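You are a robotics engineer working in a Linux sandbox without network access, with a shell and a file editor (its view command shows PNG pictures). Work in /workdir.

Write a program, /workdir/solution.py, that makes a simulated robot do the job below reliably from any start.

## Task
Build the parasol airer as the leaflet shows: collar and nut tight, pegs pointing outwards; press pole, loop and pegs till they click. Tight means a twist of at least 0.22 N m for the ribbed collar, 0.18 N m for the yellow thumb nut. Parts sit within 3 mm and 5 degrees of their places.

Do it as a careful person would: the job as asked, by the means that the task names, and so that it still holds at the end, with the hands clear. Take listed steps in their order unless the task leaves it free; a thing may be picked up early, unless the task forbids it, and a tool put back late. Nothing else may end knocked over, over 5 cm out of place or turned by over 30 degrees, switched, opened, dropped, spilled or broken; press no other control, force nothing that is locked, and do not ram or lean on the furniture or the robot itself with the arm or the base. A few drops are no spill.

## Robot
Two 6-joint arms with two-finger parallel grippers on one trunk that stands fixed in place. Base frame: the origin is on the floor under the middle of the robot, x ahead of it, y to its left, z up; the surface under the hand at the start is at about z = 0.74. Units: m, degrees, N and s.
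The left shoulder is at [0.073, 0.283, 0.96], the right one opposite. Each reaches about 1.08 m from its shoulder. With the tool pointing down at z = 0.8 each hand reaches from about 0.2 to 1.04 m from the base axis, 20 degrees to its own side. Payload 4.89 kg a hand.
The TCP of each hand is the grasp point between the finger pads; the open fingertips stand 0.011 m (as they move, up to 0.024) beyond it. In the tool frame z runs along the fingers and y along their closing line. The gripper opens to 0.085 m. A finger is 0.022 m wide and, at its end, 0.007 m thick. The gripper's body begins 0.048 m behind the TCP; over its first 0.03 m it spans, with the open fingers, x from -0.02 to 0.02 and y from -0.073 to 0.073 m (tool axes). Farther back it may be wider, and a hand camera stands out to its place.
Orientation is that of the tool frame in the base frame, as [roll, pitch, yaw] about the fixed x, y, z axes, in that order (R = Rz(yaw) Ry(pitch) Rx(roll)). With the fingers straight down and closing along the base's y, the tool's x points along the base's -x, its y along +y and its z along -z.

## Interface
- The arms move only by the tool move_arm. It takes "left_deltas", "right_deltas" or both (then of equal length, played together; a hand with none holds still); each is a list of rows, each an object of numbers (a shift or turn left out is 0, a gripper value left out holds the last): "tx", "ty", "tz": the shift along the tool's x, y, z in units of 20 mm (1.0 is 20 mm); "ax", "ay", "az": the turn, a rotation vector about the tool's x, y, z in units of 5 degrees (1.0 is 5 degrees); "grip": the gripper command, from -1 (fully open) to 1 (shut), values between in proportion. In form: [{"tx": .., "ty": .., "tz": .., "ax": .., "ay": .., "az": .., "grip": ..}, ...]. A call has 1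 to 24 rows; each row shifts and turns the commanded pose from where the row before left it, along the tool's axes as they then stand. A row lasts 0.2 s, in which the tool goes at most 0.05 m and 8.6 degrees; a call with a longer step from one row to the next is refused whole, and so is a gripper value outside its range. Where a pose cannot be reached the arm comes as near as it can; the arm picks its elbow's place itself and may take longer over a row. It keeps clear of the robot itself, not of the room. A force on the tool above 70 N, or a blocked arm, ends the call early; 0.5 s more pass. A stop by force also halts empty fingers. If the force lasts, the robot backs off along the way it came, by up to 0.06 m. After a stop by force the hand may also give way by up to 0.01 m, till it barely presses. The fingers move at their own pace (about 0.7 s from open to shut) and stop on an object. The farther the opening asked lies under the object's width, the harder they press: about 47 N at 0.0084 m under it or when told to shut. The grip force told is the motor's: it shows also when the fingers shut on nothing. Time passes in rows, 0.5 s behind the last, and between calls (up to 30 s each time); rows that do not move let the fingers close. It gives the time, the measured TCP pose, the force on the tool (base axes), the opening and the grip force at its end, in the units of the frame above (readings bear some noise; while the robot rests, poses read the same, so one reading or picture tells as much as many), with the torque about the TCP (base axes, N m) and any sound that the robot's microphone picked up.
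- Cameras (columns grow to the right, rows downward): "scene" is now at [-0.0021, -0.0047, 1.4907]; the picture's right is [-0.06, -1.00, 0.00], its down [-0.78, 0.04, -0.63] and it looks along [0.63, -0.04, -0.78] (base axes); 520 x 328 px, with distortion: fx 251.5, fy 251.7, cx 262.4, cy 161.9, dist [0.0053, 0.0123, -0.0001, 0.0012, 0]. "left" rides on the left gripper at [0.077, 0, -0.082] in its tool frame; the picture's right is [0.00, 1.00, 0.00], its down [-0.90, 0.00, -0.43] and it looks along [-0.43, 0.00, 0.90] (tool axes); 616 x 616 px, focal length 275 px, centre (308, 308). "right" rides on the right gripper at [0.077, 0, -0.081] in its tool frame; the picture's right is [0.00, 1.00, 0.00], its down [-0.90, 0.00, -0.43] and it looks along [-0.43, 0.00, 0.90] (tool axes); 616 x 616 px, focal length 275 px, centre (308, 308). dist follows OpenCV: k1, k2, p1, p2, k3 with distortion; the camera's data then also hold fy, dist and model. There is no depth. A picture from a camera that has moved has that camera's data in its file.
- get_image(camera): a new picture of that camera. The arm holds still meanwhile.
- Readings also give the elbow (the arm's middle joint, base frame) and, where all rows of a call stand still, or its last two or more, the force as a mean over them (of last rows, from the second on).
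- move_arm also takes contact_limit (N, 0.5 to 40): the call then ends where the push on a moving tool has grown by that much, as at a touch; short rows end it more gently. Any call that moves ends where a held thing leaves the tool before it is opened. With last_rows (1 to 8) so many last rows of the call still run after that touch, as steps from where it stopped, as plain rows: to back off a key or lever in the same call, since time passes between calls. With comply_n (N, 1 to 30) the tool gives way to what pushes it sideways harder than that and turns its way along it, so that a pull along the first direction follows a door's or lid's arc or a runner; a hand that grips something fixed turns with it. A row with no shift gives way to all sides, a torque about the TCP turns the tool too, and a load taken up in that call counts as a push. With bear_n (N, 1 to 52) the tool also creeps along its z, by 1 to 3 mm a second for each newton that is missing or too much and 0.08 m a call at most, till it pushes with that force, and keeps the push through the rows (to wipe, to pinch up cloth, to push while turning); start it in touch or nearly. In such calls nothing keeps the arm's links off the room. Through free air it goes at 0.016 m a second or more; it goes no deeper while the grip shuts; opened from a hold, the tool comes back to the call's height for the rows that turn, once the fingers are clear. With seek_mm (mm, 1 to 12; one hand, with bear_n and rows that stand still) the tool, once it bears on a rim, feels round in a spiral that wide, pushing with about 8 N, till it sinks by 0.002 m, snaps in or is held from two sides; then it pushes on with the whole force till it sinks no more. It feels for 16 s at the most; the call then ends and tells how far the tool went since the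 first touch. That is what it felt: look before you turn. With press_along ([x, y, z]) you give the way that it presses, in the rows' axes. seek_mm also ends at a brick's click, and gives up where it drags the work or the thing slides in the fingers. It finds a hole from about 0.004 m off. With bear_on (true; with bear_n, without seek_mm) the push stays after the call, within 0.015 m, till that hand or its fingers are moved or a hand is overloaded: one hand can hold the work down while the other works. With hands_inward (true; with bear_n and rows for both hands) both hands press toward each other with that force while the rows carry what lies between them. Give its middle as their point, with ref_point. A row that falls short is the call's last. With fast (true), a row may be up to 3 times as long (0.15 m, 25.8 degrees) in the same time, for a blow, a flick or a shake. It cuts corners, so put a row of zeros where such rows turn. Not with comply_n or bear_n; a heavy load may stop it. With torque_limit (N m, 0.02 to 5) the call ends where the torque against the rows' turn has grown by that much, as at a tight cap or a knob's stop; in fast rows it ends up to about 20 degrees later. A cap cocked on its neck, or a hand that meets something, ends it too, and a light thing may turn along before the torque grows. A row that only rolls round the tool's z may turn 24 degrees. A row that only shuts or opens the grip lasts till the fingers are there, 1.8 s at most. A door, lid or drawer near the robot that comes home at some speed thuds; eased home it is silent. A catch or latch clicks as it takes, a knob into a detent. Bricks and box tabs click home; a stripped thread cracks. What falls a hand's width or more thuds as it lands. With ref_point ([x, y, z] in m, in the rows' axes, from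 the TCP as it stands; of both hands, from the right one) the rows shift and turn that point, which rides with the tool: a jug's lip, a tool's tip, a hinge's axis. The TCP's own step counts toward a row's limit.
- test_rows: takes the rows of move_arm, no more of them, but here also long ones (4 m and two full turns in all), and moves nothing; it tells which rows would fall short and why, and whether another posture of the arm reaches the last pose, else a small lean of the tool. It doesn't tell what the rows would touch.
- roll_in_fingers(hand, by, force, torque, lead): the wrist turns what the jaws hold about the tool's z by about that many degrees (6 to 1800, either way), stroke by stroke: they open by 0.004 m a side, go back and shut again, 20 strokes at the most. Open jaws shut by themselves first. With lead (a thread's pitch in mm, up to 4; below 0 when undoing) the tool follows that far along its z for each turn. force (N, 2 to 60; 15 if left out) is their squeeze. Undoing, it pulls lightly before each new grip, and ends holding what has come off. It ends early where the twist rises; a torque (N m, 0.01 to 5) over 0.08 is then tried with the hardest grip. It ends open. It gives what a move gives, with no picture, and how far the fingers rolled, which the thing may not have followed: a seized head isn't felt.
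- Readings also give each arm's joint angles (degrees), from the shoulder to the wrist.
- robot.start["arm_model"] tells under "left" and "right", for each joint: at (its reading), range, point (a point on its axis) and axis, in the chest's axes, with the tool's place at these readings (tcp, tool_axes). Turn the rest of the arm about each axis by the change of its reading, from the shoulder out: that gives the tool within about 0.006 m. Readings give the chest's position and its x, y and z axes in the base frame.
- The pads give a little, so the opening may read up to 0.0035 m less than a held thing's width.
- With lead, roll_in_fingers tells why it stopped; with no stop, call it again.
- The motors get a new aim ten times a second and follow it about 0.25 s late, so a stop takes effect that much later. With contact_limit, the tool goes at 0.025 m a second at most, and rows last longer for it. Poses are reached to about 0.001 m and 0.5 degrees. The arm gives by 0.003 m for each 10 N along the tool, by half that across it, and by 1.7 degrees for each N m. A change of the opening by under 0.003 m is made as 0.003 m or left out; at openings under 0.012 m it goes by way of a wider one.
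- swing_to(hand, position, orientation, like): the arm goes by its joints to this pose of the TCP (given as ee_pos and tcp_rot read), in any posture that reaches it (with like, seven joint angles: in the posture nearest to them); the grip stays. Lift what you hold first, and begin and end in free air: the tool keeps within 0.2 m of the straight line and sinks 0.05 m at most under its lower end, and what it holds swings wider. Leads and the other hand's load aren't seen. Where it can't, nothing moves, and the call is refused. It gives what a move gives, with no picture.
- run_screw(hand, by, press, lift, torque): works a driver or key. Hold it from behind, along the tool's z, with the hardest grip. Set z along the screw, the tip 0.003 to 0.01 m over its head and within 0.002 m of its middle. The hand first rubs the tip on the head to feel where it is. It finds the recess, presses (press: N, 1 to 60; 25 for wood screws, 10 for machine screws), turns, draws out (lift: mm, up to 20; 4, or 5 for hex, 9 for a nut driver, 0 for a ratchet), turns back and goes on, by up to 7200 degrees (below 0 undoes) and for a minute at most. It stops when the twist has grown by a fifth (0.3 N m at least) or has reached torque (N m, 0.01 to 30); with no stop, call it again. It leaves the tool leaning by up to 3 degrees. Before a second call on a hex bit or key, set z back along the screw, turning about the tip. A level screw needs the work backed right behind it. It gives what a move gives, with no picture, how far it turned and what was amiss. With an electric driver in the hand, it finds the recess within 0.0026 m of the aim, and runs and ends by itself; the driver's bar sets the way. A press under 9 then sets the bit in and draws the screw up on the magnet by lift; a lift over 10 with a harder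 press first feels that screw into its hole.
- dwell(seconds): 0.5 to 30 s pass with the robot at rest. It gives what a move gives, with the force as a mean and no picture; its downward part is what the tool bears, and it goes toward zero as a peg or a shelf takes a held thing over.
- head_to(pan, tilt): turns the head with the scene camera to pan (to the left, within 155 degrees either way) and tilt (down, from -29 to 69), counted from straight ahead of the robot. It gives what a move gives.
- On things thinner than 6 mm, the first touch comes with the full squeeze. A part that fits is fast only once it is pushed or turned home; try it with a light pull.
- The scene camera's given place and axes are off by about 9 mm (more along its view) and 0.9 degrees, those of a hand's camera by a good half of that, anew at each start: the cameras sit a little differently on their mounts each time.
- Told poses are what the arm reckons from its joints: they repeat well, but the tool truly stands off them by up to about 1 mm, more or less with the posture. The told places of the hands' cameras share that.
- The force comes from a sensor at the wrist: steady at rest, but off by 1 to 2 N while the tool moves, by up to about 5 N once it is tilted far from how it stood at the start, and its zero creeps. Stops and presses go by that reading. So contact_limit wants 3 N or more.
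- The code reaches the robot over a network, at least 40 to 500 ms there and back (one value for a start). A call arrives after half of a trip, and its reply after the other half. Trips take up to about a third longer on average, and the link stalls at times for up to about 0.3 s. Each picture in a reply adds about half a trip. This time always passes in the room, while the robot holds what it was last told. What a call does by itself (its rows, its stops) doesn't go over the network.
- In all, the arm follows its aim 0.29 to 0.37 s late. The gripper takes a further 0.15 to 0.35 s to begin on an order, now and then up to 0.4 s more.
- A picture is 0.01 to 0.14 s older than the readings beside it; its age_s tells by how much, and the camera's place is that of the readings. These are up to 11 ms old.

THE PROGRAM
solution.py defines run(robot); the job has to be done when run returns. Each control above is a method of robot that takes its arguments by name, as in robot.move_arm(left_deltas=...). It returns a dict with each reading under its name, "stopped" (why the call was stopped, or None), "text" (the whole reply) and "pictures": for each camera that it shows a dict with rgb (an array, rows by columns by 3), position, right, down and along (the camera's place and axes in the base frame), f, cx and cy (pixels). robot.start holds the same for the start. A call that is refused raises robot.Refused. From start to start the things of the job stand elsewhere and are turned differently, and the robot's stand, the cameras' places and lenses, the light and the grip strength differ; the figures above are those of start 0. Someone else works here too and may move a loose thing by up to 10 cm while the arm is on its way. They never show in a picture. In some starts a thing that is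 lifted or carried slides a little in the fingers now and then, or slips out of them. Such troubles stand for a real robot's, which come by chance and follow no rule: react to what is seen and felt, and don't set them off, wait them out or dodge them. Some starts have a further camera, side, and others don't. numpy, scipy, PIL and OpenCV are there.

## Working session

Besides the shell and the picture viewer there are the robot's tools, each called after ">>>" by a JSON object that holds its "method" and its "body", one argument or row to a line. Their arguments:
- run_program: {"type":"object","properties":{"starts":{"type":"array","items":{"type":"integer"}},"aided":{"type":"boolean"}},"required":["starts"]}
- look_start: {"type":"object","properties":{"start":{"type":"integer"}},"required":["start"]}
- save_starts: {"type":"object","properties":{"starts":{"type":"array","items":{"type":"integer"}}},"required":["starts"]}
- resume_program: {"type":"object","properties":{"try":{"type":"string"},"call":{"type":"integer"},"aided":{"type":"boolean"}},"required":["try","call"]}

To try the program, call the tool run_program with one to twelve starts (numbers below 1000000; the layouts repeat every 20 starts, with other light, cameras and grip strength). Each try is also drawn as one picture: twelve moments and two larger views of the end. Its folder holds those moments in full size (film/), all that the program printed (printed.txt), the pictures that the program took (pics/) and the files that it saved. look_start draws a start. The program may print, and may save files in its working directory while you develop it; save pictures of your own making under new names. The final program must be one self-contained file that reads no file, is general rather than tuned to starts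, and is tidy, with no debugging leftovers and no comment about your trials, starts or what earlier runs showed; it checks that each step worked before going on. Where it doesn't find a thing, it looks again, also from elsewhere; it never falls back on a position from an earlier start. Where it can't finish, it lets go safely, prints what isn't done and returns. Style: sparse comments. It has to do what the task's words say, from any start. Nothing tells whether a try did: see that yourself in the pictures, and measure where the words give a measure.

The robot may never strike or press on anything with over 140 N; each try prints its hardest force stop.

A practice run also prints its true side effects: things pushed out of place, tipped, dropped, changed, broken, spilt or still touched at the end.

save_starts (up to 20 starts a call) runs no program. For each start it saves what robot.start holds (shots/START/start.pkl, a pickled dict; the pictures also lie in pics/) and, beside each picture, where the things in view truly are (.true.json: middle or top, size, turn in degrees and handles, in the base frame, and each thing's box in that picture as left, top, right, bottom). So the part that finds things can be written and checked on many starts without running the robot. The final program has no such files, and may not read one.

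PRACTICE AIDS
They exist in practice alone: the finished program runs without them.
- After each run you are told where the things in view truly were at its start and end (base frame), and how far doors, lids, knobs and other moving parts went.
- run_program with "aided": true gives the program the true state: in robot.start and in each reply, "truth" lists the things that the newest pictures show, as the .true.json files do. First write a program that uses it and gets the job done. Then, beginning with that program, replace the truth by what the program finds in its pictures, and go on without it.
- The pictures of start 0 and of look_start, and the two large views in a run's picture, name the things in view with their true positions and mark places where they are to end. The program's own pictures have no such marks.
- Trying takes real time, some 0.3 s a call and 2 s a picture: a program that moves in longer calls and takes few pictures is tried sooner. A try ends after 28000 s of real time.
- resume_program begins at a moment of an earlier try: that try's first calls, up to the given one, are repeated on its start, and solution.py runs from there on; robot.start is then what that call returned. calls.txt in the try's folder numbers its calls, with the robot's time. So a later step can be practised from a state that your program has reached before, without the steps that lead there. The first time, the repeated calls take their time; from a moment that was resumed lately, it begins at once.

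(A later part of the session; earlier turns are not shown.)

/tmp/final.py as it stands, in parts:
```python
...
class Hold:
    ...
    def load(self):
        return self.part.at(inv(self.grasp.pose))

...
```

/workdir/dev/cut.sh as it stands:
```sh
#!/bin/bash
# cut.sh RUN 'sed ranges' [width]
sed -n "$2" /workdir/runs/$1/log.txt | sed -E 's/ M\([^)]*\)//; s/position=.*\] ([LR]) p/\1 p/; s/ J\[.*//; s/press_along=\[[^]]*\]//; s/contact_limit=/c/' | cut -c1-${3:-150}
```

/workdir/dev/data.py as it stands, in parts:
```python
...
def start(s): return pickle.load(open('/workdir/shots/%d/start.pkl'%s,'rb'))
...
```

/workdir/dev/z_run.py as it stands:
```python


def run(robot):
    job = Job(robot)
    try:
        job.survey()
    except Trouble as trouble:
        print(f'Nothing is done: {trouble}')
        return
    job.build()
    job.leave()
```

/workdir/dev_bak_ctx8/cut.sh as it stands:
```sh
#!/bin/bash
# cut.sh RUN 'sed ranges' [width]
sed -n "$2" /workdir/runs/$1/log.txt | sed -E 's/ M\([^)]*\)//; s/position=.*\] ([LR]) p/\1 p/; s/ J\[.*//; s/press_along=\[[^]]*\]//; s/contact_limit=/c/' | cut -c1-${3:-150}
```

```bash
cd /workdir; dev/cut.sh 029_start54 '230,282p' 170 | grep -v -E '^(again|#.* n[0-9]+  [LR].*g85)' ; echo ...; dev/cut.sh 029_start54 '660,708p' 250 | grep -v -E '^(again|#.* n[0-9]+  [LR].*g85.*/0 $)'
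```

```text
urgent [('loop', '(102 -114 8)')]
plan loop (86.4 -96.9 11.5) (99.1 1.1 41.5) right 0.80 w35 o51 (106.0 -118.6 27.4) (-178.9 0.0 131.5) | right -1.82 w35 o51 (56.4 -260.0 28.4) (-180.0 -2.2 180.0)
#199 t474 n1  R p(0.2 -1.0 231.8) e(-0.2 -0.1 0.3) 0.0 F(-1 1 0) g50.8/0 
#200 t477 n11  R p(107.0 -118.0 77.4) e(0.2 -0.2 0.0) 0.2 F(-1 1 1) g50.8/0 
pre loop (0.1 1.1 0.0) (-0.1 0.2 -0.3) 0.74 132
#202 t482 n12 c10 R p(106.6 -117.1 27.5) e(0.4 0.3 0.1) 0.2 F(-0 1 0) g50.8/0 
#203 t483 n1  R p(105.9 -117.2 36.3) e(-0.3 0.2 8.9) 0.5 F(-9 -1 18) g11.6/45 
#204 t486 n1  R p(105.9 -116.8 36.9) e(-0.3 0.6 9.5) 0.7 F(-1 1 1) g50.0/0 
#205 t488 n5  R p(106.1 -116.9 86.6) e(-0.2 -0.3 -0.3) 0.0 F(-1 1 -0) g50.0/0 
TROUBLE Trouble('the fingers did not close on the loop') 
== checkpoint 205 call 205
#206 t490 n6  R p(151.3 -113.3 156.7) e(-0.4 -0.1 -0.1) 0.2 F(-1 1 -0) g50.0/0 
airer (0.2 -1.1 -0.0) (-0.0 -0.0 0.0) 0.51 3050
found peg []
urgent [('loop', '(106 -112 7)')]
plan loop (89.9 -95.7 10.8) (98.8 1.2 44.0) right 0.90 w35 o51 (110.4 -116.5 26.9) (178.8 -0.0 -46.0) | right -1.81 w35 o51 (44.3 -256.7 28.3) (-180.0 2.5 150.0)
#217 t510 n1  R p(80.0 -137.9 161.9) e(0.6 -0.3 0.6) 0.1 F(-1 1 0) g51.2/0 
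#218 t513 n8  R p(111.5 -115.3 76.6) e(0.3 0.4 -0.3) 0.2 F(-0 1 0) g51.2/0 
pre loop (0.9 -0.8 0.1) (0.2 0.3 0.7) 0.77 129
#220 t517 n12 c10 R p(111.8 -116.6 27.3) e(0.4 0.6 0.4) 0.1 F(-1 1 1) g51.2/0 
#221 t519 n1  R p(111.3 -116.1 31.5) e(-0.1 1.1 4.6) 0.3 F(-2 3 10) g6.0/43 
#222 t521 n1  R p(111.2 -116.1 31.6) e(-0.2 1.1 4.7) 0.3 F(-1 1 0) g50.4/0 
#223 t523 n5  R p(111.6 -115.0 82.1) e(-0.1 0.5 0.5) 0.0 F(-0 1 1) g50.4/0 
TROUBLE Trouble('the fingers did not close on the loop') 
== checkpoint 223 call 223
#224 t526 n9  R p(156.0 -108.2 156.4) e(0.3 -0.1 -0.4) 0.2 F(-1 2 1) g50.4/0 
airer (0.2 -1.0 0.0) (-0.0 0.0 0.0) 0.52 3125
found peg []
found loop ['(117.9 -65.7 10.9) (99.3 2.1 -9.3) 0.73']
urgent [('loop', '(114 -88 7)')]
plan loop (117.9 -65.7 10.9) (99.3 2.1 -9.3) right 0.68 w35 o51 (113.7 -94.6 24.3) (177.9 -0.0 -99.3) | right -1.54 w35 o51 (3.7 -260.0 25.9) (-180.0 2.0 180.0)
#235 t548 n1  R p(85.8 -136.8 161.5) e(0.7 0.3 0.2) 0.2 F(-1 2 -0) g50.4/0 
#236 t550 n5  R p(116.0 -94.8 73.9) e(0.5 -0.0 -0.3) 0.2 F(-0 1 0) g50.4/0 
pre loop (-0.4 -0.9 0.1) (0.5 -0.1 0.7) 0.75 129
#238 t554 n12 c10 R p(113.6 -95.1 24.0) e(0.2 0.3 -0.3) 0.2 F(-1 1 1) g50.4/0 
#239 t556 n1  R p(113.6 -95.1 24.0) e(0.2 0.3 -0.3) 0.2 F(-1 1 1) g34.4/44 
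#240 t558 n7 c12 R p(114.0 -95.2 56.3) e(0.6 0.2 0.0) 0.2 F(0 1 1) g34.4/45 
#241 t561 n9  R p(4.5 -259.7 58.1) e(0.7 0.2 0.3) 0.2 F(-0 1 0) g34.4/45 
#242 t564 n8 c5 R p(4.4 -259.5 24.8) e(0.6 0.4 -0.0) 0.2 F(-0 2 0) g34.4/45 
#243 t565 n1  R p(4.4 -259.5 24.8) e(0.6 0.4 -0.0) 0.2 F(-0 2 0) g50.8/0 
#244 t567 n5  R p(3.2 -259.5 74.5) e(0.5 -0.1 -0.3) 0.0 F(-0 2 0) g50.8/0 
...
arm (-17.2 7.8 175.9) (-0.0 0.7 148.9) 0.60 [-0.16 -0.99]
== checkpoint 516 call 516
plan loop (34.1 -259.7 11.3) (99.7 1.3 -91.1) right 0.80 w35 o51 (4.9 -259.5 27.2) (178.7 -0.0 178.9) | right 1.08 w35 o49 (-50.3 231.8 152.7) (-180.0 -49.8 140.0) | left 1.04 w6 o20 (-69.7 248.2 147.3) (-130.1 -0.0 -130.0) | left 0.00 w6 o16 (0.7 -1
#517 t1224 n1  R p(19.8 28.2 297.7) e(-0.0 0.3 0.1) 0.2 F(-0 1 0) g50.4/0 
#518 t1227 n12  R p(4.9 -260.5 77.5) e(-0.1 0.1 0.4) 0.2 F(-0 1 0) g50.4/0 
pre loop (-0.6 -0.1 0.1) (0.0 -0.4 -0.0) 0.81 128
#520 t1231 n12 c10 R p(4.5 -259.6 27.4) e(-0.0 -0.0 0.2) 0.2 F(-1 2 1) g50.4/0 
#521 t1233 n1  R p(4.2 -258.8 34.9) e(-0.3 0.8 7.7) 0.5 F(-5 4 18) g12.0/45 
#522 t1236 n1  R p(3.6 -258.1 38.1) e(-0.9 1.5 10.9) 0.5 F(-1 1 0) g50.8/0 
#523 t1237 n5  R p(3.4 -258.3 88.0) e(-0.4 0.6 -0.1) 0.0 F(-0 1 0) g50.8/0 
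TROUBLE Trouble('the fingers did not close on the loop') 
== checkpoint 523 call 523
#524 t1239 n4  R p(59.5 -249.3 156.5) e(-0.7 0.3 -0.3) 0.1 F(-2 1 -0) g50.8/0 
airer (-1.5 -1.9 0.0) (0.0 0.0 1.1) 0.50 1371
found peg []
found loop ['(46.3 -275.6 10.9) (99.4 -1.9 -88.7) 0.70']
plan loop (46.3 -275.6 10.9) (99.4 -1.9 -88.7) right 0.88 w35 o51 (17.1 -275.7 26.8) (-178.1 -0.0 -178.7) | right 1.08 w35 o49 (-50.3 231.9 152.7) (-180.0 -49.7 140.0) | left 1.03 w6 o20 (-69.7 248.1 147.3) (-130.3 -0.0 -130.0) | left 0.00 w6 o16 (0.
#535 t1258 n1  R p(-6.5 -286.2 161.5) e(0.4 -0.1 0.2) 0.2 F(-0 2 -0) g50.4/0 
#536 t1260 n6  R p(17.2 -273.8 76.7) e(-0.0 0.2 -0.1) 0.1 F(-1 1 1) g50.4/0 
pre loop (-0.7 -0.2 0.1) (-0.1 -0.6 -0.1) 0.82 128
#538 t1264 n12 c10 R p(16.7 -275.7 26.6) e(0.1 0.2 -0.2) 0.1 F(-0 2 1) g50.4/0 
#539 t1267 n1  R p(16.6 -275.7 26.6) e(-0.0 0.2 -0.2) 0.1 F(-0 1 1) g34.4/45 
#540 t1269 n7 c12 R p(16.7 -275.3 58.7) e(0.1 0.6 -0.1) 0.1 F(-0 1 0) g34.4/45 
#541 t1275 n24  R p(-49.5 232.3 156.2) e(0.9 0.4 -0.1) 0.2 F(-2 0 -2) g34.4/45 
#542 t1276 n1  R p(-49.4 232.4 152.6) e(1.0 0.5 -0.1) 0.2 F(-2 -0 -2) g34.4/45 
held loop (0.6 -0.7 1.1) (0.8 -4.1 -0.5) 0.59 121
#544 t1278 n1  L p(-100.7 419.9 270.1) e(-0.5 -0.0 0.1) 0.3 F(0 -2 1) g20.0/0 
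#545 t1281 n8  L p(-123.8 293.6 157.8) e(0.4 1.0 2.0) 1.4 F(4 2 4) g20.0/0 
#546 t1286 swing_to L p(-124.1 292.6 155.6) e(0.1 -0.0 -0.2) 0.3 F(4 2 3) g20.0/0 
#548 t1288 n4  L p(-95.3 269.2 169.3) e(0.2 -0.1 -0.2) 0.2 F(3 0 3) g20.0/0 
taker sees 2 (0.5 -1.5 1.7) (-3.8 1.1 -0.5) 0.44
#550 t1292 n11 c10 L p(-68.8 247.4 146.5) e(0.3 0.4 0.3) 0.3 F(2 0 3) g20.0/0 
#551 t1293 n1  L p(-69.0 247.4 146.3) e(0.1 0.4 0.1) 0.3 F(2 1 3) g6.0/44 
#552 t1295 n1  R p(-49.3 232.1 152.9) e(1.1 0.2 0.2) 0.2 F(-1 0 -2) g49.2/0 
#553 t1297 n6  R p(-19.1 207.6 185.2) e(1.0 -0.1 -0.1) 0.1 F(-2 0 -2) g49.2/0 
#554 t1301 n14  R p(-100.3 -419.3 270.2) e(-0.5 0.7 0.2) 0.2 F(-1 1 1) g49.2/0 
#555 t1304 n14  L p(-14.6 100.2 254.0) e(-45.6 119.5 -35.0) 42.6 F(2 -1 2) g6.0/44 left hand out of reach, approached as far as the arm can: row 9 (row 9: joint 4 at its end (1 is at the shoulder); short by 0.008 m and 3.0 degrees)
#556 t1304 swing_to L p(-14.6 100.4 254.0) e(-45.6 119.7 -35.0) 42.7 F(2 -1 2) g6.0/44 
TROUBLE Trouble('the left hand did not arrive') 
== checkpoint 556 call 556
#557 t1306 n17  L p(-18.1 92.0 252.8) e(71.8 312.1 176.9) 41.7 F(1 -1 1) g6.0/44 left hand out of reach, approached as far as the arm can: row 1 (row 1: joint 4 at its end (1 is at the shoulder); short by 0.01 m and 2.0 degrees)
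#558 t1307 swing_to L p(-18.0 92.3 252.9) e(71.9 312.4 177.0) 41.7 F(2 -1 2) g6.0/43 
#559 t1309 n19  L p(-23.7 85.4 251.8) e(66.2 305.5 175.9) 23.2 F(2 -1 1) g6.0/43 left hand out of reach, approached as far as the arm can: row 1 (row 1: joint 4 at its end (1 is at the shoulder); short by 0.009 m and 1.0 degrees)
```

```bash
cd /workdir/dev; python3 - <<'E'
import pickle,numpy as np; np.set_printoptions(precision=3,suppress=True,linewidth=150)
d=pickle.load(open('/workdir/shots/0/start.pkl','rb'))
for h in('left','right'):
    m=d['arm_model'][h]; print(h,list(m)); 
    for k in range(7): print(k,m['at'][k],m['range'][k],np.array(m['point'][k]),np.array(m['axis'][k]))
E
grep -h -o 'joint [0-9] at its end\|out of reach[^(]*(row [0-9]*: [a-z ]*' ../runs/02[3-9]*/log.txt | sed -E 's/row [0-9]+//g' | sort | uniq -c; dev=1; ./cut.sh 029_start58 '1000,1015p' 200
```

```text
left ['at', 'range', 'point', 'axis', 'slides', 'tcp', 'tool_axes']
0 -5.18 [-170.0, 170.0] [0.06 0.42 0.  ] [ 0.  0. -1.]
1 0.83 [-95.0, 112.0] [0.072 0.283 0.   ] [-0.09   0.996  0.   ]
2 0.01 [0.0, 0.0] [0.072 0.283 0.   ] [0. 0. 0.]
3 99.65 [2.0, 164.0] [0.067 0.414 0.425] [-0.09   0.996  0.   ]
4 100.47 [-66.0, 273.0] [0.451 0.448 0.354] [ 0.09  -0.996  0.   ]
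5 90.03 [-170.0, 170.0] [0.462 0.322 0.354] [0.996 0.09  0.   ]
6 -5.16 [-175.0, 175.0] [0.562 0.331 0.254] [ 0.    -0.001  1.   ]
right ['at', 'range', 'point', 'axis', 'slides', 'tcp', 'tool_axes']
0 8.83 [-170.0, 170.0] [ 0.06 -0.42  0.  ] [0. 0. 1.]
1 22.39 [-95.0, 112.0] [ 0.039 -0.284  0.   ] [-0.153  0.988  0.   ]
2 0.0 [0.0, 0.0] [ 0.039 -0.284  0.   ] [0. 0. 0.]
3 83.64 [2.0, 164.0] [ 0.219 -0.388  0.393] [-0.153  0.988  0.   ]
4 106.04 [-66.0, 273.0] [ 0.591 -0.33   0.285] [ 0.153 -0.988  0.   ]
5 90.02 [-170.0, 170.0] [ 0.572 -0.205  0.285] [-0.988 -0.153 -0.   ]
6 8.84 [-175.0, 175.0] [ 0.67  -0.19   0.185] [ 0. -0. -1.]
     22 out of reach, approached as far as the arm can:  (: joint 
held peg (-0.8 0.0 1.8) (0.0 -0.7 0.2) 0.49 44
goal (-10.9 -13.6 -0.0) (-0.0 0.0 7.6) 0.61 102
#833 t1812 n5  L p(-108.9 68.5 233.1) e(-0.0 0.9 -0.4) 0.3 F(1 0 0) g13.3/42 
#834 t1815 n9 c7 L p(-109.2 67.9 220.6) e(-0.3 0.3 9.1) 0.3 F(1 0 1) g13.3/43 row 8 (left hand): TOUCH
#835 t1816 swing_to L p(-109.2 67.9 220.7) e(-0.3 0.3 9.2) 0.3 F(0 0 0) g13.3/43 
height 4.1 (-0.4 0.2)
#836 t1817 n2  L p(-109.3 68.1 219.6) e(-0.1 0.2 2.0) 0.1 F(-1 1 6) g13.3/43 
#837 t1818 n2  L p(-109.3 68.2 218.5) e(-0.1 0.3 3.9) 0.1 F(-1 1 10) g13.3/43 
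#838 t1819 n2  L p(-109.6 68.2 217.3) e(-0.4 0.3 5.7) 0.1 F(-2 2 14) g13.3/43 
#839 t1820 n2  L p(-109.4 68.1 216.4) e(-0.2 0.2 7.8) 0.1 F(-3 2 17) g13.3/43 
#840 t1822 n2  L p(-109.6 68.0 212.6) e(-0.4 0.1 7.0) 0.2 F(-4 3 16) g13.3/43 heard: snap
#841 t1823 swing_to L p(-109.2 68.1 214.1) e(0.0 0.2 8.5) 0.2 F(-1 1 4) g13.3/43 
#842 t1825 n1  L p(-109.1 68.0 213.7) e(0.5 0.0 1.1) 0.0 F(0 0 -0) g23.8/0 
#843 t1827 n6  L p(-109.4 67.9 263.6) e(0.2 -0.5 -0.1) 0.0 F(0 0 0) g23.8/0 
== checkpoint 843 call 843
no route [array([-1.  ,  0.02]), array([0.01, 0.02])] (525.0 78.5 1012.5) (179.9 -0.7 -31.9) (655.1 -17.0 1040.1) (180.0 -1.5 120.0)
```

```bash
cd /workdir; for r in 58 55; do grep -n -E '^(airer|star|arm |goal)' runs/029_start$r/log.txt | awk -F: '$1<1030' | tail -n 27 | cut -c1-100 | sed -E 's/ +/ /g'; echo; done
```

```text
500:goal (0.2 -0.0 0.0) (-0.0 0.0 0.0) 0.45 161
520:goal (0.3 -0.5 0.2) (-0.0 -0.0 0.0) 0.54 137
631:star (-0.4 0.4 0.0) (-0.0 -0.0 -3.0) 0.38
632:arm (17.4 -10.2 176.2) (-0.0 2.5 -34.0) 0.53 [-1.68 -2.51]
633:arm (0.8 -20.3 176.2) (-0.1 2.0 -94.6) 0.75 [-1.52 -3.06]
634:arm (17.8 8.3 176.0) (-0.1 1.3 24.6) 0.55 [-3.65 -3.9 ]
635:arm (-16.1 -9.4 176.1) (-0.1 1.2 -156.0) 0.63 [-3.08 -4.5 ]
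636:arm (2.2 19.4 176.2) (0.0 1.1 87.5) 0.82 [-1.73 -1. ]
637:arm (-15.3 10.5 176.2) (-0.0 1.3 146.6) 0.62 [-2.01 -1.89]
678:star (0.3 -0.0 -0.0) (-0.0 -0.0 -0.2) 0.51
679:arm (17.7 -10.5 176.3) (-0.0 1.5 -33.9) 0.58 [-1.68 -2.43]
680:arm (0.9 -19.3 176.0) (0.0 0.0 -93.1) 0.76 [-0.47 -1.61]
681:arm (17.9 8.6 176.0) (-0.0 0.1 28.7) 0.57 [-0.45 0.19]
682:arm (-15.5 -9.5 175.8) (-0.0 0.2 -152.1) 0.66 [ 0.09 -0.64]
683:arm (1.7 19.0 176.0) (0.0 0.1 89.0) 0.77 [-0.29 0.46]
684:arm (-15.1 9.8 175.5) (0.0 -0.2 148.3) 0.66 [-0.4 -0.22]
708:goal (0.7 -0.3 0.0) (-0.0 0.0 -7.7) 0.53 291
740:goal (10.1 14.5 -0.0) (0.0 -0.0 7.2) 0.50 102
778:goal (16.3 -1.3 -0.0) (-0.0 -0.0 7.5) 0.70 108
813:goal (-7.6 17.2 -0.1) (-0.0 0.0 7.8) 0.57 120
853:goal (6.4 -15.0 -0.1) (0.0 0.0 8.0) 0.53 93
880:airer (-0.7 1.5 -0.0) (0.0 -0.0 -0.0) 0.49 649
902:airer (-0.6 0.6 0.0) (-0.0 0.0 7.9) 0.53 2228
928:goal (-0.1 0.5 0.0) (0.0 0.0 0.2) 0.51 114
968:airer (0.9 -0.7 -0.0) (0.0 -0.0 -7.9) 0.43 2132
977:airer (-0.7 1.6 -0.0) (0.0 -0.0 -0.6) 0.49 909
1001:goal (-10.9 -13.6 -0.0) (-0.0 0.0 7.6) 0.61 102

366:arm (-16.6 -9.9 175.9) (0.0 2.4 -151.9) 0.71 [2.23 1.36]
367:arm (-16.4 9.7 175.9) (0.0 2.6 148.2) 0.63 [2.6 1.37]
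380:goal (-0.1 -0.3 0.0) (0.0 -0.0 0.0) 0.51 142
400:goal (0.1 0.6 0.3) (0.0 -0.0 -0.0) 0.59 133
599:star (-2.0 -0.4 0.0) (-0.0 -0.0 -6.1) 0.40
600:arm (14.7 -11.0 176.3) (-0.1 1.3 -40.1) 0.69 [-7.18 -6.86]
601:arm (-2.4 -20.4 176.1) (-0.1 2.2 -100.5) 0.77 [-6.87 -7.31]
602:arm (16.0 6.9 176.1) (0.0 1.1 22.1) 0.59 [-4.83 -4.67]
603:arm (2.3 19.1 176.2) (0.0 1.3 83.5) 0.73 [-2.65 -3.28]
604:arm (-19.0 -8.3 176.2) (-0.0 1.3 -158.7) 0.64 [-4.41 -5.45]
605:arm (-16.4 12.0 176.2) (0.1 1.4 144.0) 0.56 [-1.74 -2.78]
654:star (-0.4 -0.6 -0.0) (0.0 -0.0 -0.4) 0.55
655:arm (15.9 -11.2 175.7) (0.0 0.3 -31.3) 0.69 [-0.14 1.95]
656:arm (-0.9 -18.9 176.0) (0.0 -0.0 -93.6) 0.73 [-0.94 -0.42]
657:arm (18.2 7.8 175.7) (-0.0 0.2 27.8) 0.71 [-0.53 1.01]
658:arm (2.2 19.6 176.0) (-0.0 0.8 86.5) 0.77 [-0.34 -0.27]
659:arm (-16.8 -8.4 175.8) (-0.0 0.2 -153.8) 0.73 [-0.12 -0.55]
660:arm (-15.3 11.1 175.9) (-0.0 0.1 146.5) 0.61 [ 0.22 -0.27]
685:goal (-1.1 -1.3 -0.1) (0.0 -0.0 -7.1) 0.56 278
724:goal (11.9 14.7 -0.1) (0.0 -0.0 6.4) 0.54 132
761:goal (17.1 -0.3 0.0) (-0.0 -0.0 7.0) 0.71 108
796:goal (-4.8 15.5 -0.1) (0.0 0.0 7.3) 0.61 119
834:goal (8.0 -12.1 0.0) (-0.0 0.0 6.9) 0.62 82
869:airer (1.0 -0.3 0.0) (0.0 0.0 -0.2) 0.48 1198
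893:goal (-13.9 3.2 0.1) (0.0 0.0 6.5) 0.62 110
927:airer (1.3 -0.2 0.0) (-0.0 0.0 -0.3) 0.46 2202
951:goal (-7.9 -11.2 -0.1) (0.0 0.0 7.1) 0.61 105
```

```bash
cd /workdir/dev; wc -l m*.py z_run.py x_dev.py; cat m1_geom.py
```

```text
   170 m1_geom.py
   150 m2_shape.py
   127 m3_parts.py
   285 m4_see.py
   256 m5_find.py
   330 m6_move.py
   132 m7_survey.py
   202 m8_grasp.py
   159 m9_handle.py
   164 mA_carry.py
   326 mB_build.py
   146 mC_job.py
    27 meas.py
    34 mklay.py
    51 mock.py
    10 mont.py
    11 z_run.py
   104 x_dev.py
  2684 total
"""Builds the parasol airer: finds each part with the hand cameras, regrips it if need be, fits it and checks it."""
import contextlib
import itertools
import re

import cv2
import numpy as np
from scipy import ndimage
from scipy.spatial import ConvexHull, cKDTree
from scipy.spatial.transform import Rotation

MM = 0.001
X, Y, Z = np.eye(3)


# ---------------------------------------------------------------- poses (4 x 4 matrices)

def unit(v):
    v = np.asarray(v, float)
    return v / np.maximum(norm(v), 1e-12)[..., None]


def norm(v):
    return np.sqrt(np.square(v).sum(-1))


def cross(a, b):
    return np.array([a[1] * b[2] - a[2] * b[1], a[2] * b[0] - a[0] * b[2], a[0] * b[1] - a[1] * b[0]])


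def frame(R=None, p=(0, 0, 0)):
    T = np.eye(4)
    if R is not None:
        T[:3, :3] = R
    T[:3, 3] = p
    return T


def shift(*p):
    return frame(None, np.ravel(p))


def rotvec(v):
    return cv2.Rodrigues(np.asarray(v, float))[0]


def turn(axis, degrees):
    return frame(rotvec(unit(axis) * np.radians(degrees)))


def inv(T):
    return frame(T[:3, :3].T, -T[:3, :3].T @ T[:3, 3])


def apply(T, P):
    return np.asarray(P) @ T[:3, :3].T + T[:3, 3]


def log_rot(R):
    return Rotation.from_matrix(R[:3, :3]).as_rotvec()


def angle(a, b):
    return np.degrees(np.arccos(np.clip(np.sum(unit(a) * unit(b), -1), -1, 1)))


def apart(A, B):
    return norm(A[:3, 3] - B[:3, 3]), np.degrees(norm(log_rot(A[:3, :3].T @ B[:3, :3])))


def wrap(degrees, period=360):
    return (degrees + period / 2) % period - period / 2


def heading(v):
    return np.degrees(np.arctan2(v[1], v[0]))


def swing(a, b):
    """The shortest rotation that takes direction a to direction b."""
    axis = np.cross(unit(a), unit(b))
    return rotvec(unit(axis) * np.arctan2(norm(axis), unit(a) @ unit(b)))


def axes(z, y, p=(0, 0, 0)):
    z = unit(z)
    x = unit(np.cross(y, z))
    return frame(np.column_stack([x, np.cross(z, x), z]), p)


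def pointing_down(p, yaw=0.0, lean=0.0):
    return shift(p) @ turn(Z, yaw) @ turn(Y, 180 - lean)


def about(T, point):
    return shift(point) @ T @ shift(-np.asarray(point))


# ---------------------------------------------------------------- the arms

class Kinematics:
    """Closed-form posture of one arm, elbow up, from the lengths in the robot's arm model."""

    def __init__(self, model, chest):
        P = np.array(model['point'])
        across = np.array(model['axis'][1])
        flat = P - np.outer(P @ across, across)
        self.shoulder = P[0] + chest
        self.offset = (P[5] - P[0]) @ across
        self.upper, self.fore = norm(flat[3] - flat[1]), norm(flat[4] - flat[3])
        self.wrist = abs((P[6] - P[5]) @ np.array(model['axis'][5]))
        self.hand = abs((np.array(model['tcp']) - P[5]) @ np.array(model['axis'][6]))

    def solve(self, T):
        """Link points, wrist roll, wrist bend and wrist pitch at tool pose T; None if out of reach."""
        z = T[:3, 2]
        w = T[:3, 3] - self.hand * z
        d = w - self.shoulder
        r = np.hypot(d[0], d[1])
        if r < abs(self.offset) + 0.05:
            return None
        h = np.arctan2(d[1], d[0]) - np.arcsin(self.offset / r)
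        ahead, across = np.array([np.cos(h), np.sin(h), 0]), np.array([-np.sin(h), np.cos(h), 0])
        u = unit(cross(z, across))
        p5 = w - self.wrist * u
        a, b = (p5 - self.shoulder) @ ahead, p5[2] - self.shoulder[2]
        reach = np.hypot(a, b)
        if not 0.17 < reach < self.upper + self.fore - 0.012:
            return None
        rise = np.arctan2(b, a) + np.arccos((self.upper ** 2 + reach ** 2 - self.fore ** 2) / (2 * self.upper * reach))
        elbow = self.shoulder + self.upper * (np.cos(rise) * ahead + np.sin(rise) * Z)
        roll = np.degrees(np.arctan2(T[:3, 1] @ -u, T[:3, 1] @ cross(u, z)))
        return dict(elbow=elbow, p4=p5 - self.offset * across, p5=p5, w=w, roll=roll, bend=angle(z, across),
                    pitch=np.degrees(np.arctan2(u[2], u @ ahead)))

    def posture(self, T):
        """As solve, but None also near the ends of the wrist's ranges."""
        q = self.solve(T)
        return q if q and abs(q['roll']) < 168 and 20 < q['bend'] < 160 and abs(q['pitch']) < 115 else None

    def between(self, A, B):
        """The straight way from A to B as a function of its share, with its length and turn; the wrist rolls within its range."""
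        tip = log_rot(swing(A[:3, 2], B[:3, 2]))
        spin = heading(((rotvec(tip) @ A[:3, :3]).T @ B[:3, :3])[:, 0])
        qa, qb = self.solve(A), self.solve(B)
        if qa and qb:
            spin += 360 * np.round((qa['roll'] - qb['roll'] - spin) / 360)

        def pose(s):
            return frame(rotvec(tip * s) @ A[:3, :3] @ rotvec(Z * np.radians(spin * s)), A[:3, 3] + s * (B[:3, 3] - A[:3, 3]))
        return pose, norm(B[:3, 3] - A[:3, 3]), np.hypot(np.degrees(norm(tip)), spin)


def eased(steps):
    """Shares of a way that is so many full steps long, with a soft start and a softer end."""
    for n in itertools.count(1):
        k = np.arange(n)
        pace = np.minimum(np.minimum(0.45 * (k + 1), 0.12 * (n - k) ** 1.6), 1)
        if pace.sum() >= steps:
            return np.cumsum(pace) / pace.sum()


def rows_along(T, poses):
    rows = []
    for P in poses:
        D = inv(T) @ P
        rows.append(dict(zip(('tx', 'ty', 'tz', 'ax', 'ay', 'az'),
                             map(float, [*D[:3, 3] / 0.02, *np.degrees(log_rot(D)) / 5]))))
        T = P
    return rows
```

```bash
cd /workdir/dev; cat m6_move.py
```

```text
from m5_find import *


# ---------------------------------------------------------------- moving the hands

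class Trouble(Exception):
    """A step did not work out; it may be tried again."""
    weight = 1


class Missing(Trouble):
    weight = 4


class Hand:
    CHAIN = np.vstack([np.linspace(*np.eye(6)[k:k + 2], n) for k, n in enumerate((4, 4, 5, 12, 12))])
    RADII = np.repeat((0.048, 0.058, 0.06, 0.058, 0.07), (4, 4, 5, 12, 12))

    def __init__(self, start, name):
        self.name, self.side = name, 1 if name == 'left' else -1
        self.arm = Kinematics(start['arm_model'][name], np.array(start['chest position']))
        self.offset, self.load = np.zeros(3), None
        self.read(start)
        self.aim = self.pose
        picture = start['pictures'][name]
        self.told = self.mount = inv(self.pose) @ frame(camera_axes(picture), picture['position'])

    def read(self, reply):
        R = Rotation.from_euler('xyz', reply[self.name + '_tcp_rot'], degrees=True).as_matrix()
        self.pose = frame(R, reply[self.name + '_ee_pos'] + self.offset)
        self.gap, self.squeeze = reply[self.name + '_finger_gap'], reply[self.name + '_grip_force']
        self.force, self.moment = np.array(reply[self.name + '_ft_force']), np.array(reply[self.name + '_moment'])

    def body(self, T=None, gap=None):
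        T = self.pose if T is None else T
        return [Thing('hand', T, gripper(self.gap if gap is None else gap)), Thing('hand', T, CAMERA_HOUSING)]

    def held(self, T=None):
        return [self.load.at((self.pose if T is None else T) @ self.load.pose)] if self.load else []

    def links(self, T, anyhow=False):
        """Balls (x, y, z, radius) that cover the arm from the wrist to the shoulder; None where the arm should not go."""
        q = self.arm.solve(T) if anyhow else self.arm.posture(T)
        if q is None:
            return np.zeros((0, 4)) if anyhow else None
        balls = self.CHAIN @ [apply(T, -0.16 * Z), q['w'], q['p5'], q['p4'], q['elbow'], self.arm.shoulder]
        tool = apply(T, [(0, 0, 0), (0, 0, -0.06), (0.03, 0, -0.12)])
        if not anyhow and np.min(norm(balls[13:, None] - tool) - self.RADII[13:, None]) < 0.085:
            return None
        return np.column_stack([balls, self.RADII])


class Room:
    """What a hand has to keep clear of."""
    FAR, GRID = 0.02, (280, 440, 130)
    BERTH = dict(leaflet=0.004, hand=0.004)

    def __init__(self, things, board, balls=np.zeros((0, 4))):
        self.board, self.balls = board, balls
        parts = [lifted(apply(t.pose, t.shape.points), self.BERTH.get(t.kind, 0)) for t in things]
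        self.points = np.float32(np.vstack(parts + [lifted(apply(board.pose, BOARD_EDGE), 0)]))
        self.tree, self.columns = cKDTree(self.points[::5, :3]), self.points[np.argsort(self.points[:, 1])].T.copy()
        self.filled = np.zeros(self.GRID, bool)
        self.filled.flat[self.cells(self.points[:, :3])] = True
        self.filled[[0, -1]] = self.filled[:, [0, -1]] = self.filled[..., -1] = False

    def cells(self, P):
        cells = ((P - np.float32(self.board.pose[:3, 3] - (0.35, 0.55, 0.02))) * 400).astype(np.int32)
        return np.ravel_multi_index(cells.T, self.GRID, mode='clip')

    def surely_blocks(self, T, gap):
        """A quick first test of a gripper's pose."""
        body = gripper(gap)
        if self.floor(apply(T, body.hull)) < 0.5 * MM:
            return True
        inside = np.vstack([body.points[::3] - 2 * MM * body.skin[::3, 3:], CAMERA_HOUSING.points[::3]])
        return self.filled.ravel()[self.cells(apply(T, inside))].any()

    def floor(self, P):
        local = apply(inv(self.board.pose), P)
        over = self.board.shape.distance(local * [1, 1, 0]) < 0.002
        return np.min(local[:, 2] + np.where(over, 0, 9 * MM))

    def around(self, thing):
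        """The points near a thing, in its own axes, and the berth that each wants."""
        corners, back = apply(thing.pose, thing.shape.hull), np.float32(inv(thing.pose))
        low, high = np.float32(corners.min(0) - self.FAR), np.float32(corners.max(0) + self.FAR)
        x, y, z, _ = near = self.columns[:, slice(*np.searchsorted(self.columns[1], (low[1], high[1])))]
        near = near[:, (x > low[0]) & (x < high[0]) & (z > low[2]) & (z < high[2])]
        P = back[:3, :3] @ near[:3] + back[:3, 3:]
        inside = np.all((P > thing.shape.hull.min(0)[:, None] - self.FAR) & (P < thing.shape.hull.max(0)[:, None] + self.FAR), 0)
        return P[:, inside].T, near[3, inside]

    def gap_to(self, thing):
        least = min(self.FAR, self.floor(apply(thing.pose, thing.shape.hull)))
        if np.all(self.tree.query(apply(thing.pose, thing.shape.centres), distance_upper_bound=0.3)[0] > thing.shape.radii + 0.035):
            return least
        P, berth = self.around(thing)
        if thing.kind == 'hand':
            berth = berth + 3 * MM * (P[:, 2] < -0.03)
        return np.min(thing.shape.distance(P) - berth, initial=least)

    def clearance(self, hand, T, gap):
        balls = hand.links(T)
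        if balls is None:
            return -1
        least = min(np.min(self.tree.query(balls[:, :3], distance_upper_bound=0.12)[0] - balls[:, 3]),
                    np.min(balls[:, 2] - balls[:, 3]) - self.board.pose[2, 3]) - 0.008
        own = np.vstack([balls, lifted(apply(T, [(0, 0, -0.02), (0, 0, -0.07), (0.05, 0, -0.1), (0, 0, -0.12)]), 0.06)])
        least = np.min(norm(own[:, None, :3] - self.balls[:, :3]) - own[:, None, 3] - self.balls[:, 3] - 0.015, initial=least)
        for thing in hand.body(T, gap):
            if least > -0.004:
                least = min(least, self.gap_to(thing))
        return least


class Route:
    """Finds free ways for a hand at an opening, with what it holds."""

    def __init__(self, hand, room, gap, load):
        self.hand, self.room, self.gap, self.load = hand, room, gap, load
        self.ends, self.known, self.berth = [], {}, 0.008
        self.random = np.random.default_rng(0)

    def gaps(self, T):
        return np.array([self.room.clearance(self.hand, T, self.gap),
                         self.room.gap_to(self.load.at(T @ self.load.pose)) if self.load else Room.FAR])

    def free(self, A, B):
        """Whether the straight way is free; near its ends a way may be as tight as they are."""
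        key = A.tobytes(), B.tobytes(), self.berth
            pose, length, degrees = self.hand.arm.between(A, B)
            s, span, free = 0, max(length + 0.15 * np.radians(degrees), 1e-6), True
            while free and s < 1:
                T = pose(s)
                need = np.min([np.maximum(at, -0.004) - 0.001 + 15 * self.berth * norm(T[:3, 3] - E[:3, 3]) for E, at in self.ends], 0)
                gaps = self.gaps(T)
                free, s = np.all(gaps >= np.minimum(need, self.berth)), s + max(gaps.min(), 0.004) / span
            self.known[key] = free

    def raised(self, T, z, back=0.0):
        T = T @ shift(0, 0, -back)
        return shift(0, 0, max(0, z - T[2, 3])) @ T

    def way_out(self, T):
        """Poses from T on, the last of them with open air above it."""
        sky, paths = self.room.board.pose[2, 3] + 0.3, [[T]]
        if self.free(T, self.raised(T, sky)):
            return [T]
        for _ in range(260):
            path = paths[int(len(paths) * self.random.random() ** 0.4)]
            A, size = path[-1], self.random.choice([0.006, 0.015, 0.03])
            step = size * (self.random.normal(size=3) * [1, 1, 0.5] + 0.5 * Z - self.random.random() * A[:3, 2])
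            B = shift(step) @ A @ frame(rotvec(self.random.normal(size=3) * size * self.random.choice([0, 5])))
            if self.free(A, B):
                paths.append(path + [B])
                if self.free(B, self.raised(B, sky)):
                    return paths[-1]
        return None

    def cost(self, way):
        """A way's length; with a load, ways high up near the board's edge count as much longer."""
        P = apply(inv(self.room.board.pose), np.array(way)[:, :3, 3])
        edge = np.maximum(-0.12 - P[:, 0], 0) + np.maximum(np.abs(P[:, 1]) - 0.31, 0)
        return np.sum(norm(np.diff(P, axis=0)) + 0.02) + (60 * edge @ P[:, 2] if self.load else 0)

    def way_over(self, start, goal):
        ways = [[]]
        for z, back in itertools.product(min(start[2, 3], goal[2, 3]) + np.arange(0.03, 0.46, 0.035), (0, 0.05)):
            a, b = self.raised(start, z, back), self.raised(goal, z, back)
            ways += [[a], [b], [a, b], [a, pointing_down((a[:3, 3] + b[:3, 3]) / 2), b]]
            for _ in range(3):
                middle = self.hand.arm.between(a, b)[0](self.random.uniform(0.2, 0.8))
                middle = shift(self.random.uniform([-0.2, -0.2, 0], [0.1, 0.2, 0.05])) @ middle
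                ways += [[a, middle, b], [middle, b]] if self.load else [[a, middle, b]]
        for way in sorted(([start, *way, goal] for way in ways), key=self.cost):
            if all(self.free(a, b) for a, b in zip(way, way[1:])):
                return way
        return None

    def leads_out(self, T):
        self.ends, self.berth = [(T, self.gaps(T))], 0.004
        return self.way_out(T)

    def find(self, start, goal):
        """Waypoints from start to goal, or None."""
        self.ends = [(T, self.gaps(T)) for T in (start, goal)]
        if self.free(start, goal):
            return [goal]
        for self.berth in (0.008, 0.004, 0.004):
            out = self.way_out(start)
            back = out and self.way_out(goal)
            over = back and self.way_over(out[-1], back[-1])
            if over:
                way, k = out[:-1] + over + back[-2::-1], 0
                while k < len(way) - 2:
                    far = next(j for j in range(len(way) - 1, k, -1) if self.free(way[k], way[j]) or j == k + 1)
                    way, k = way[:k + 1] + way[far:], k + 1
                return way[1:]
        log('no route', [e[1] for e in self.ends], pr(start), pr(goal))
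        return None


class Rig:
    """The robot's two hands and what they know of the table."""

    def __init__(self, robot):
        self.robot = robot
        self.left, self.right = self.hands = [Hand(robot.start, name) for name in ('left', 'right')]
        self.board, self.fixed, self.loose, self.built = None, [], [], []
        self.clicked, self.spot, self.failed, self.checked = False, None, [], set()
        self.random = np.random.default_rng(0)

    def other(self, hand):
        return self.right if hand is self.left else self.left

    def things(self, *without):
        return [t for t in self.fixed + self.built + self.loose if t not in without]

    def room(self, hand):
        other = self.other(hand)
        return Room(self.things() + other.body() + other.held(), self.board, other.links(other.pose, True))

    def call(self, control, **arguments):
        try:
            reply = getattr(self.robot, control)(**arguments)
        except self.robot.Refused as refusal:
            raise Trouble(f'{control} was refused: {refusal}')
        for hand in self.hands:
            hand.read(reply)
        self.clicked |= 'snap' in reply['text']
        for hand in self.hands:
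            if hand.load and control == 'move_arm' and (hand.gap < MM or f'{hand.name} hand): the held thing left' in reply['text']):
                self.spot = hand.held()[0].middle
                for each in self.hands:
                    self.rest(each)
                raise Trouble(f'the {hand.load.kind} slipped in the fingers')
        return reply

    def play(self, tracks, gap=None, **options):
        """Runs the hands through lists of poses; returns the last reply."""
        count = max(map(len, tracks.values()))
        for k in range(0, count, 24):
            rows = {}
            for hand, poses in tracks.items():
                part = (poses + poses[-1:] * count)[k:min(k + 24, count)]
                rows[hand.name + '_deltas'], hand.aim = rows_along(hand.aim, part), part[-1]
                if gap is not None and k == 0:
                    rows[hand.name + '_deltas'][0]['grip'] = float(np.clip(1 - 2 * gap / OPEN, -1, 1))
            reply = self.call('move_arm', **rows, **options)
            if reply['stopped'] or 'bear_n' in options:
                for hand in tracks:
                    self.rest(hand)
                break
        return reply

    def rest(self, hand, T=None):
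        """Makes the pose that a hand has, or one close by, its commanded one."""
        T = hand.pose if T is None else T
        self.call('swing_to', hand=hand.name, position=(T[:3, 3] - hand.offset).tolist(),
                  orientation=Rotation.from_matrix(T[:3, :3]).as_euler('xyz', degrees=True).tolist())
        hand.aim = T

    def track(self, hand, waypoints, step, degrees):
        poses, A = [], hand.aim if apart(hand.aim, hand.pose)[0] < 0.002 else hand.pose
        for B in waypoints:
            pose, length, spin = hand.arm.between(A, B)
            poses += [pose(s) for s in eased(max(length / step, spin / degrees))]
            A = B
        return poses

    def line(self, hand, *waypoints, step=0.02, gap=None, **options):
        return self.play({hand: self.track(hand, waypoints, step, 8)}, gap, **options)

    def grip(self, hand, gap):
        return self.play({hand: [hand.aim]}, gap)

    def travel(self, hand, goal, gap=None, room=None):
        """Takes a hand to a pose by a free way; its fingers close before it leaves, or open once it is there."""
        if gap is not None and gap < hand.gap - 0.002:
            self.grip(hand, gap)
        route = Route(hand, room or self.room(hand), hand.gap, hand.load)
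        way = route.find(hand.aim, goal)
        if way is None:
            if not hand.load and not route.leads_out(hand.aim):
                self.line(hand, hand.aim @ shift(0, 0, -0.04), step=0.008, contact_limit=8)
            raise Trouble(f'no free way for the {hand.name} hand')
        step, degrees = (0.045, 13) if hand.load else (0.07, 20)
        reply = self.play({hand: self.track(hand, way, step, degrees)}, fast=True)
        distance, degrees = apart(hand.pose, goal)
        if not reply['stopped'] and (distance > 0.0015 or degrees > 0.9) and distance < 0.008 and degrees < 4:
            self.rest(hand, goal)
            distance, degrees = apart(hand.pose, goal)
        if reply['stopped'] or distance > 0.004 or degrees > 4:
            self.rest(hand)
            raise Trouble(f'the {hand.name} hand did not arrive')
        if gap is not None and gap > hand.gap + 0.002:
            self.grip(hand, gap)

    def make_room(self, hand, *poses):
        """Parks the other hand as far out as these poses of a hand need."""
        idle = self.other(hand)
        parked = idle.side * (idle.aim[1, 3] - self.board.pose[1, 3])
        for out in (0.42, 0.52, 0.62, 0.7):
            goal = pointing_down(apply(self.board.pose, (-0.1, idle.side * out, 0.27)))
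            room = Room(idle.body(goal), self.board, idle.links(goal, True))
            if out > parked - 0.02 and not any(-1 < room.clearance(hand, shift(0, 0, z) @ T, OPEN) < 0.019
                                               for T in (hand.aim, *poses) for z in (0.07, 0.14, 0.22)):
                break
        if apart(idle.aim, goal)[0] > 0.01:
            self.travel(idle, goal)

    def snap(self, hand):
        reply = self.robot.get_image(camera=hand.name)
        picture = reply['pictures'][hand.name]
        self.clicked |= 'snap' in reply['text']
        tool = frame(camera_axes(picture) @ hand.told[:3, :3].T, hand.pose[:3, 3])
        view = View(picture, tool @ hand.mount, hand.body()[:1] + self.other(hand).body())
        view.picture = picture
        if self.board:
            view.grey = grey_of(view, self.board)
        return view


def looking_at(hand, point, distance, yaw, slant):
    """The tool pose that puts the camera at a distance from a point, slant degrees off the vertical."""
    T = pointing_down((0, 0, 0), yaw, slant - 13.5)
    return shift(point + distance * apply(turn(Z, yaw) @ turn(Y, -slant), Z) - apply(T, hand.mount[:3, 3])) @ T
```

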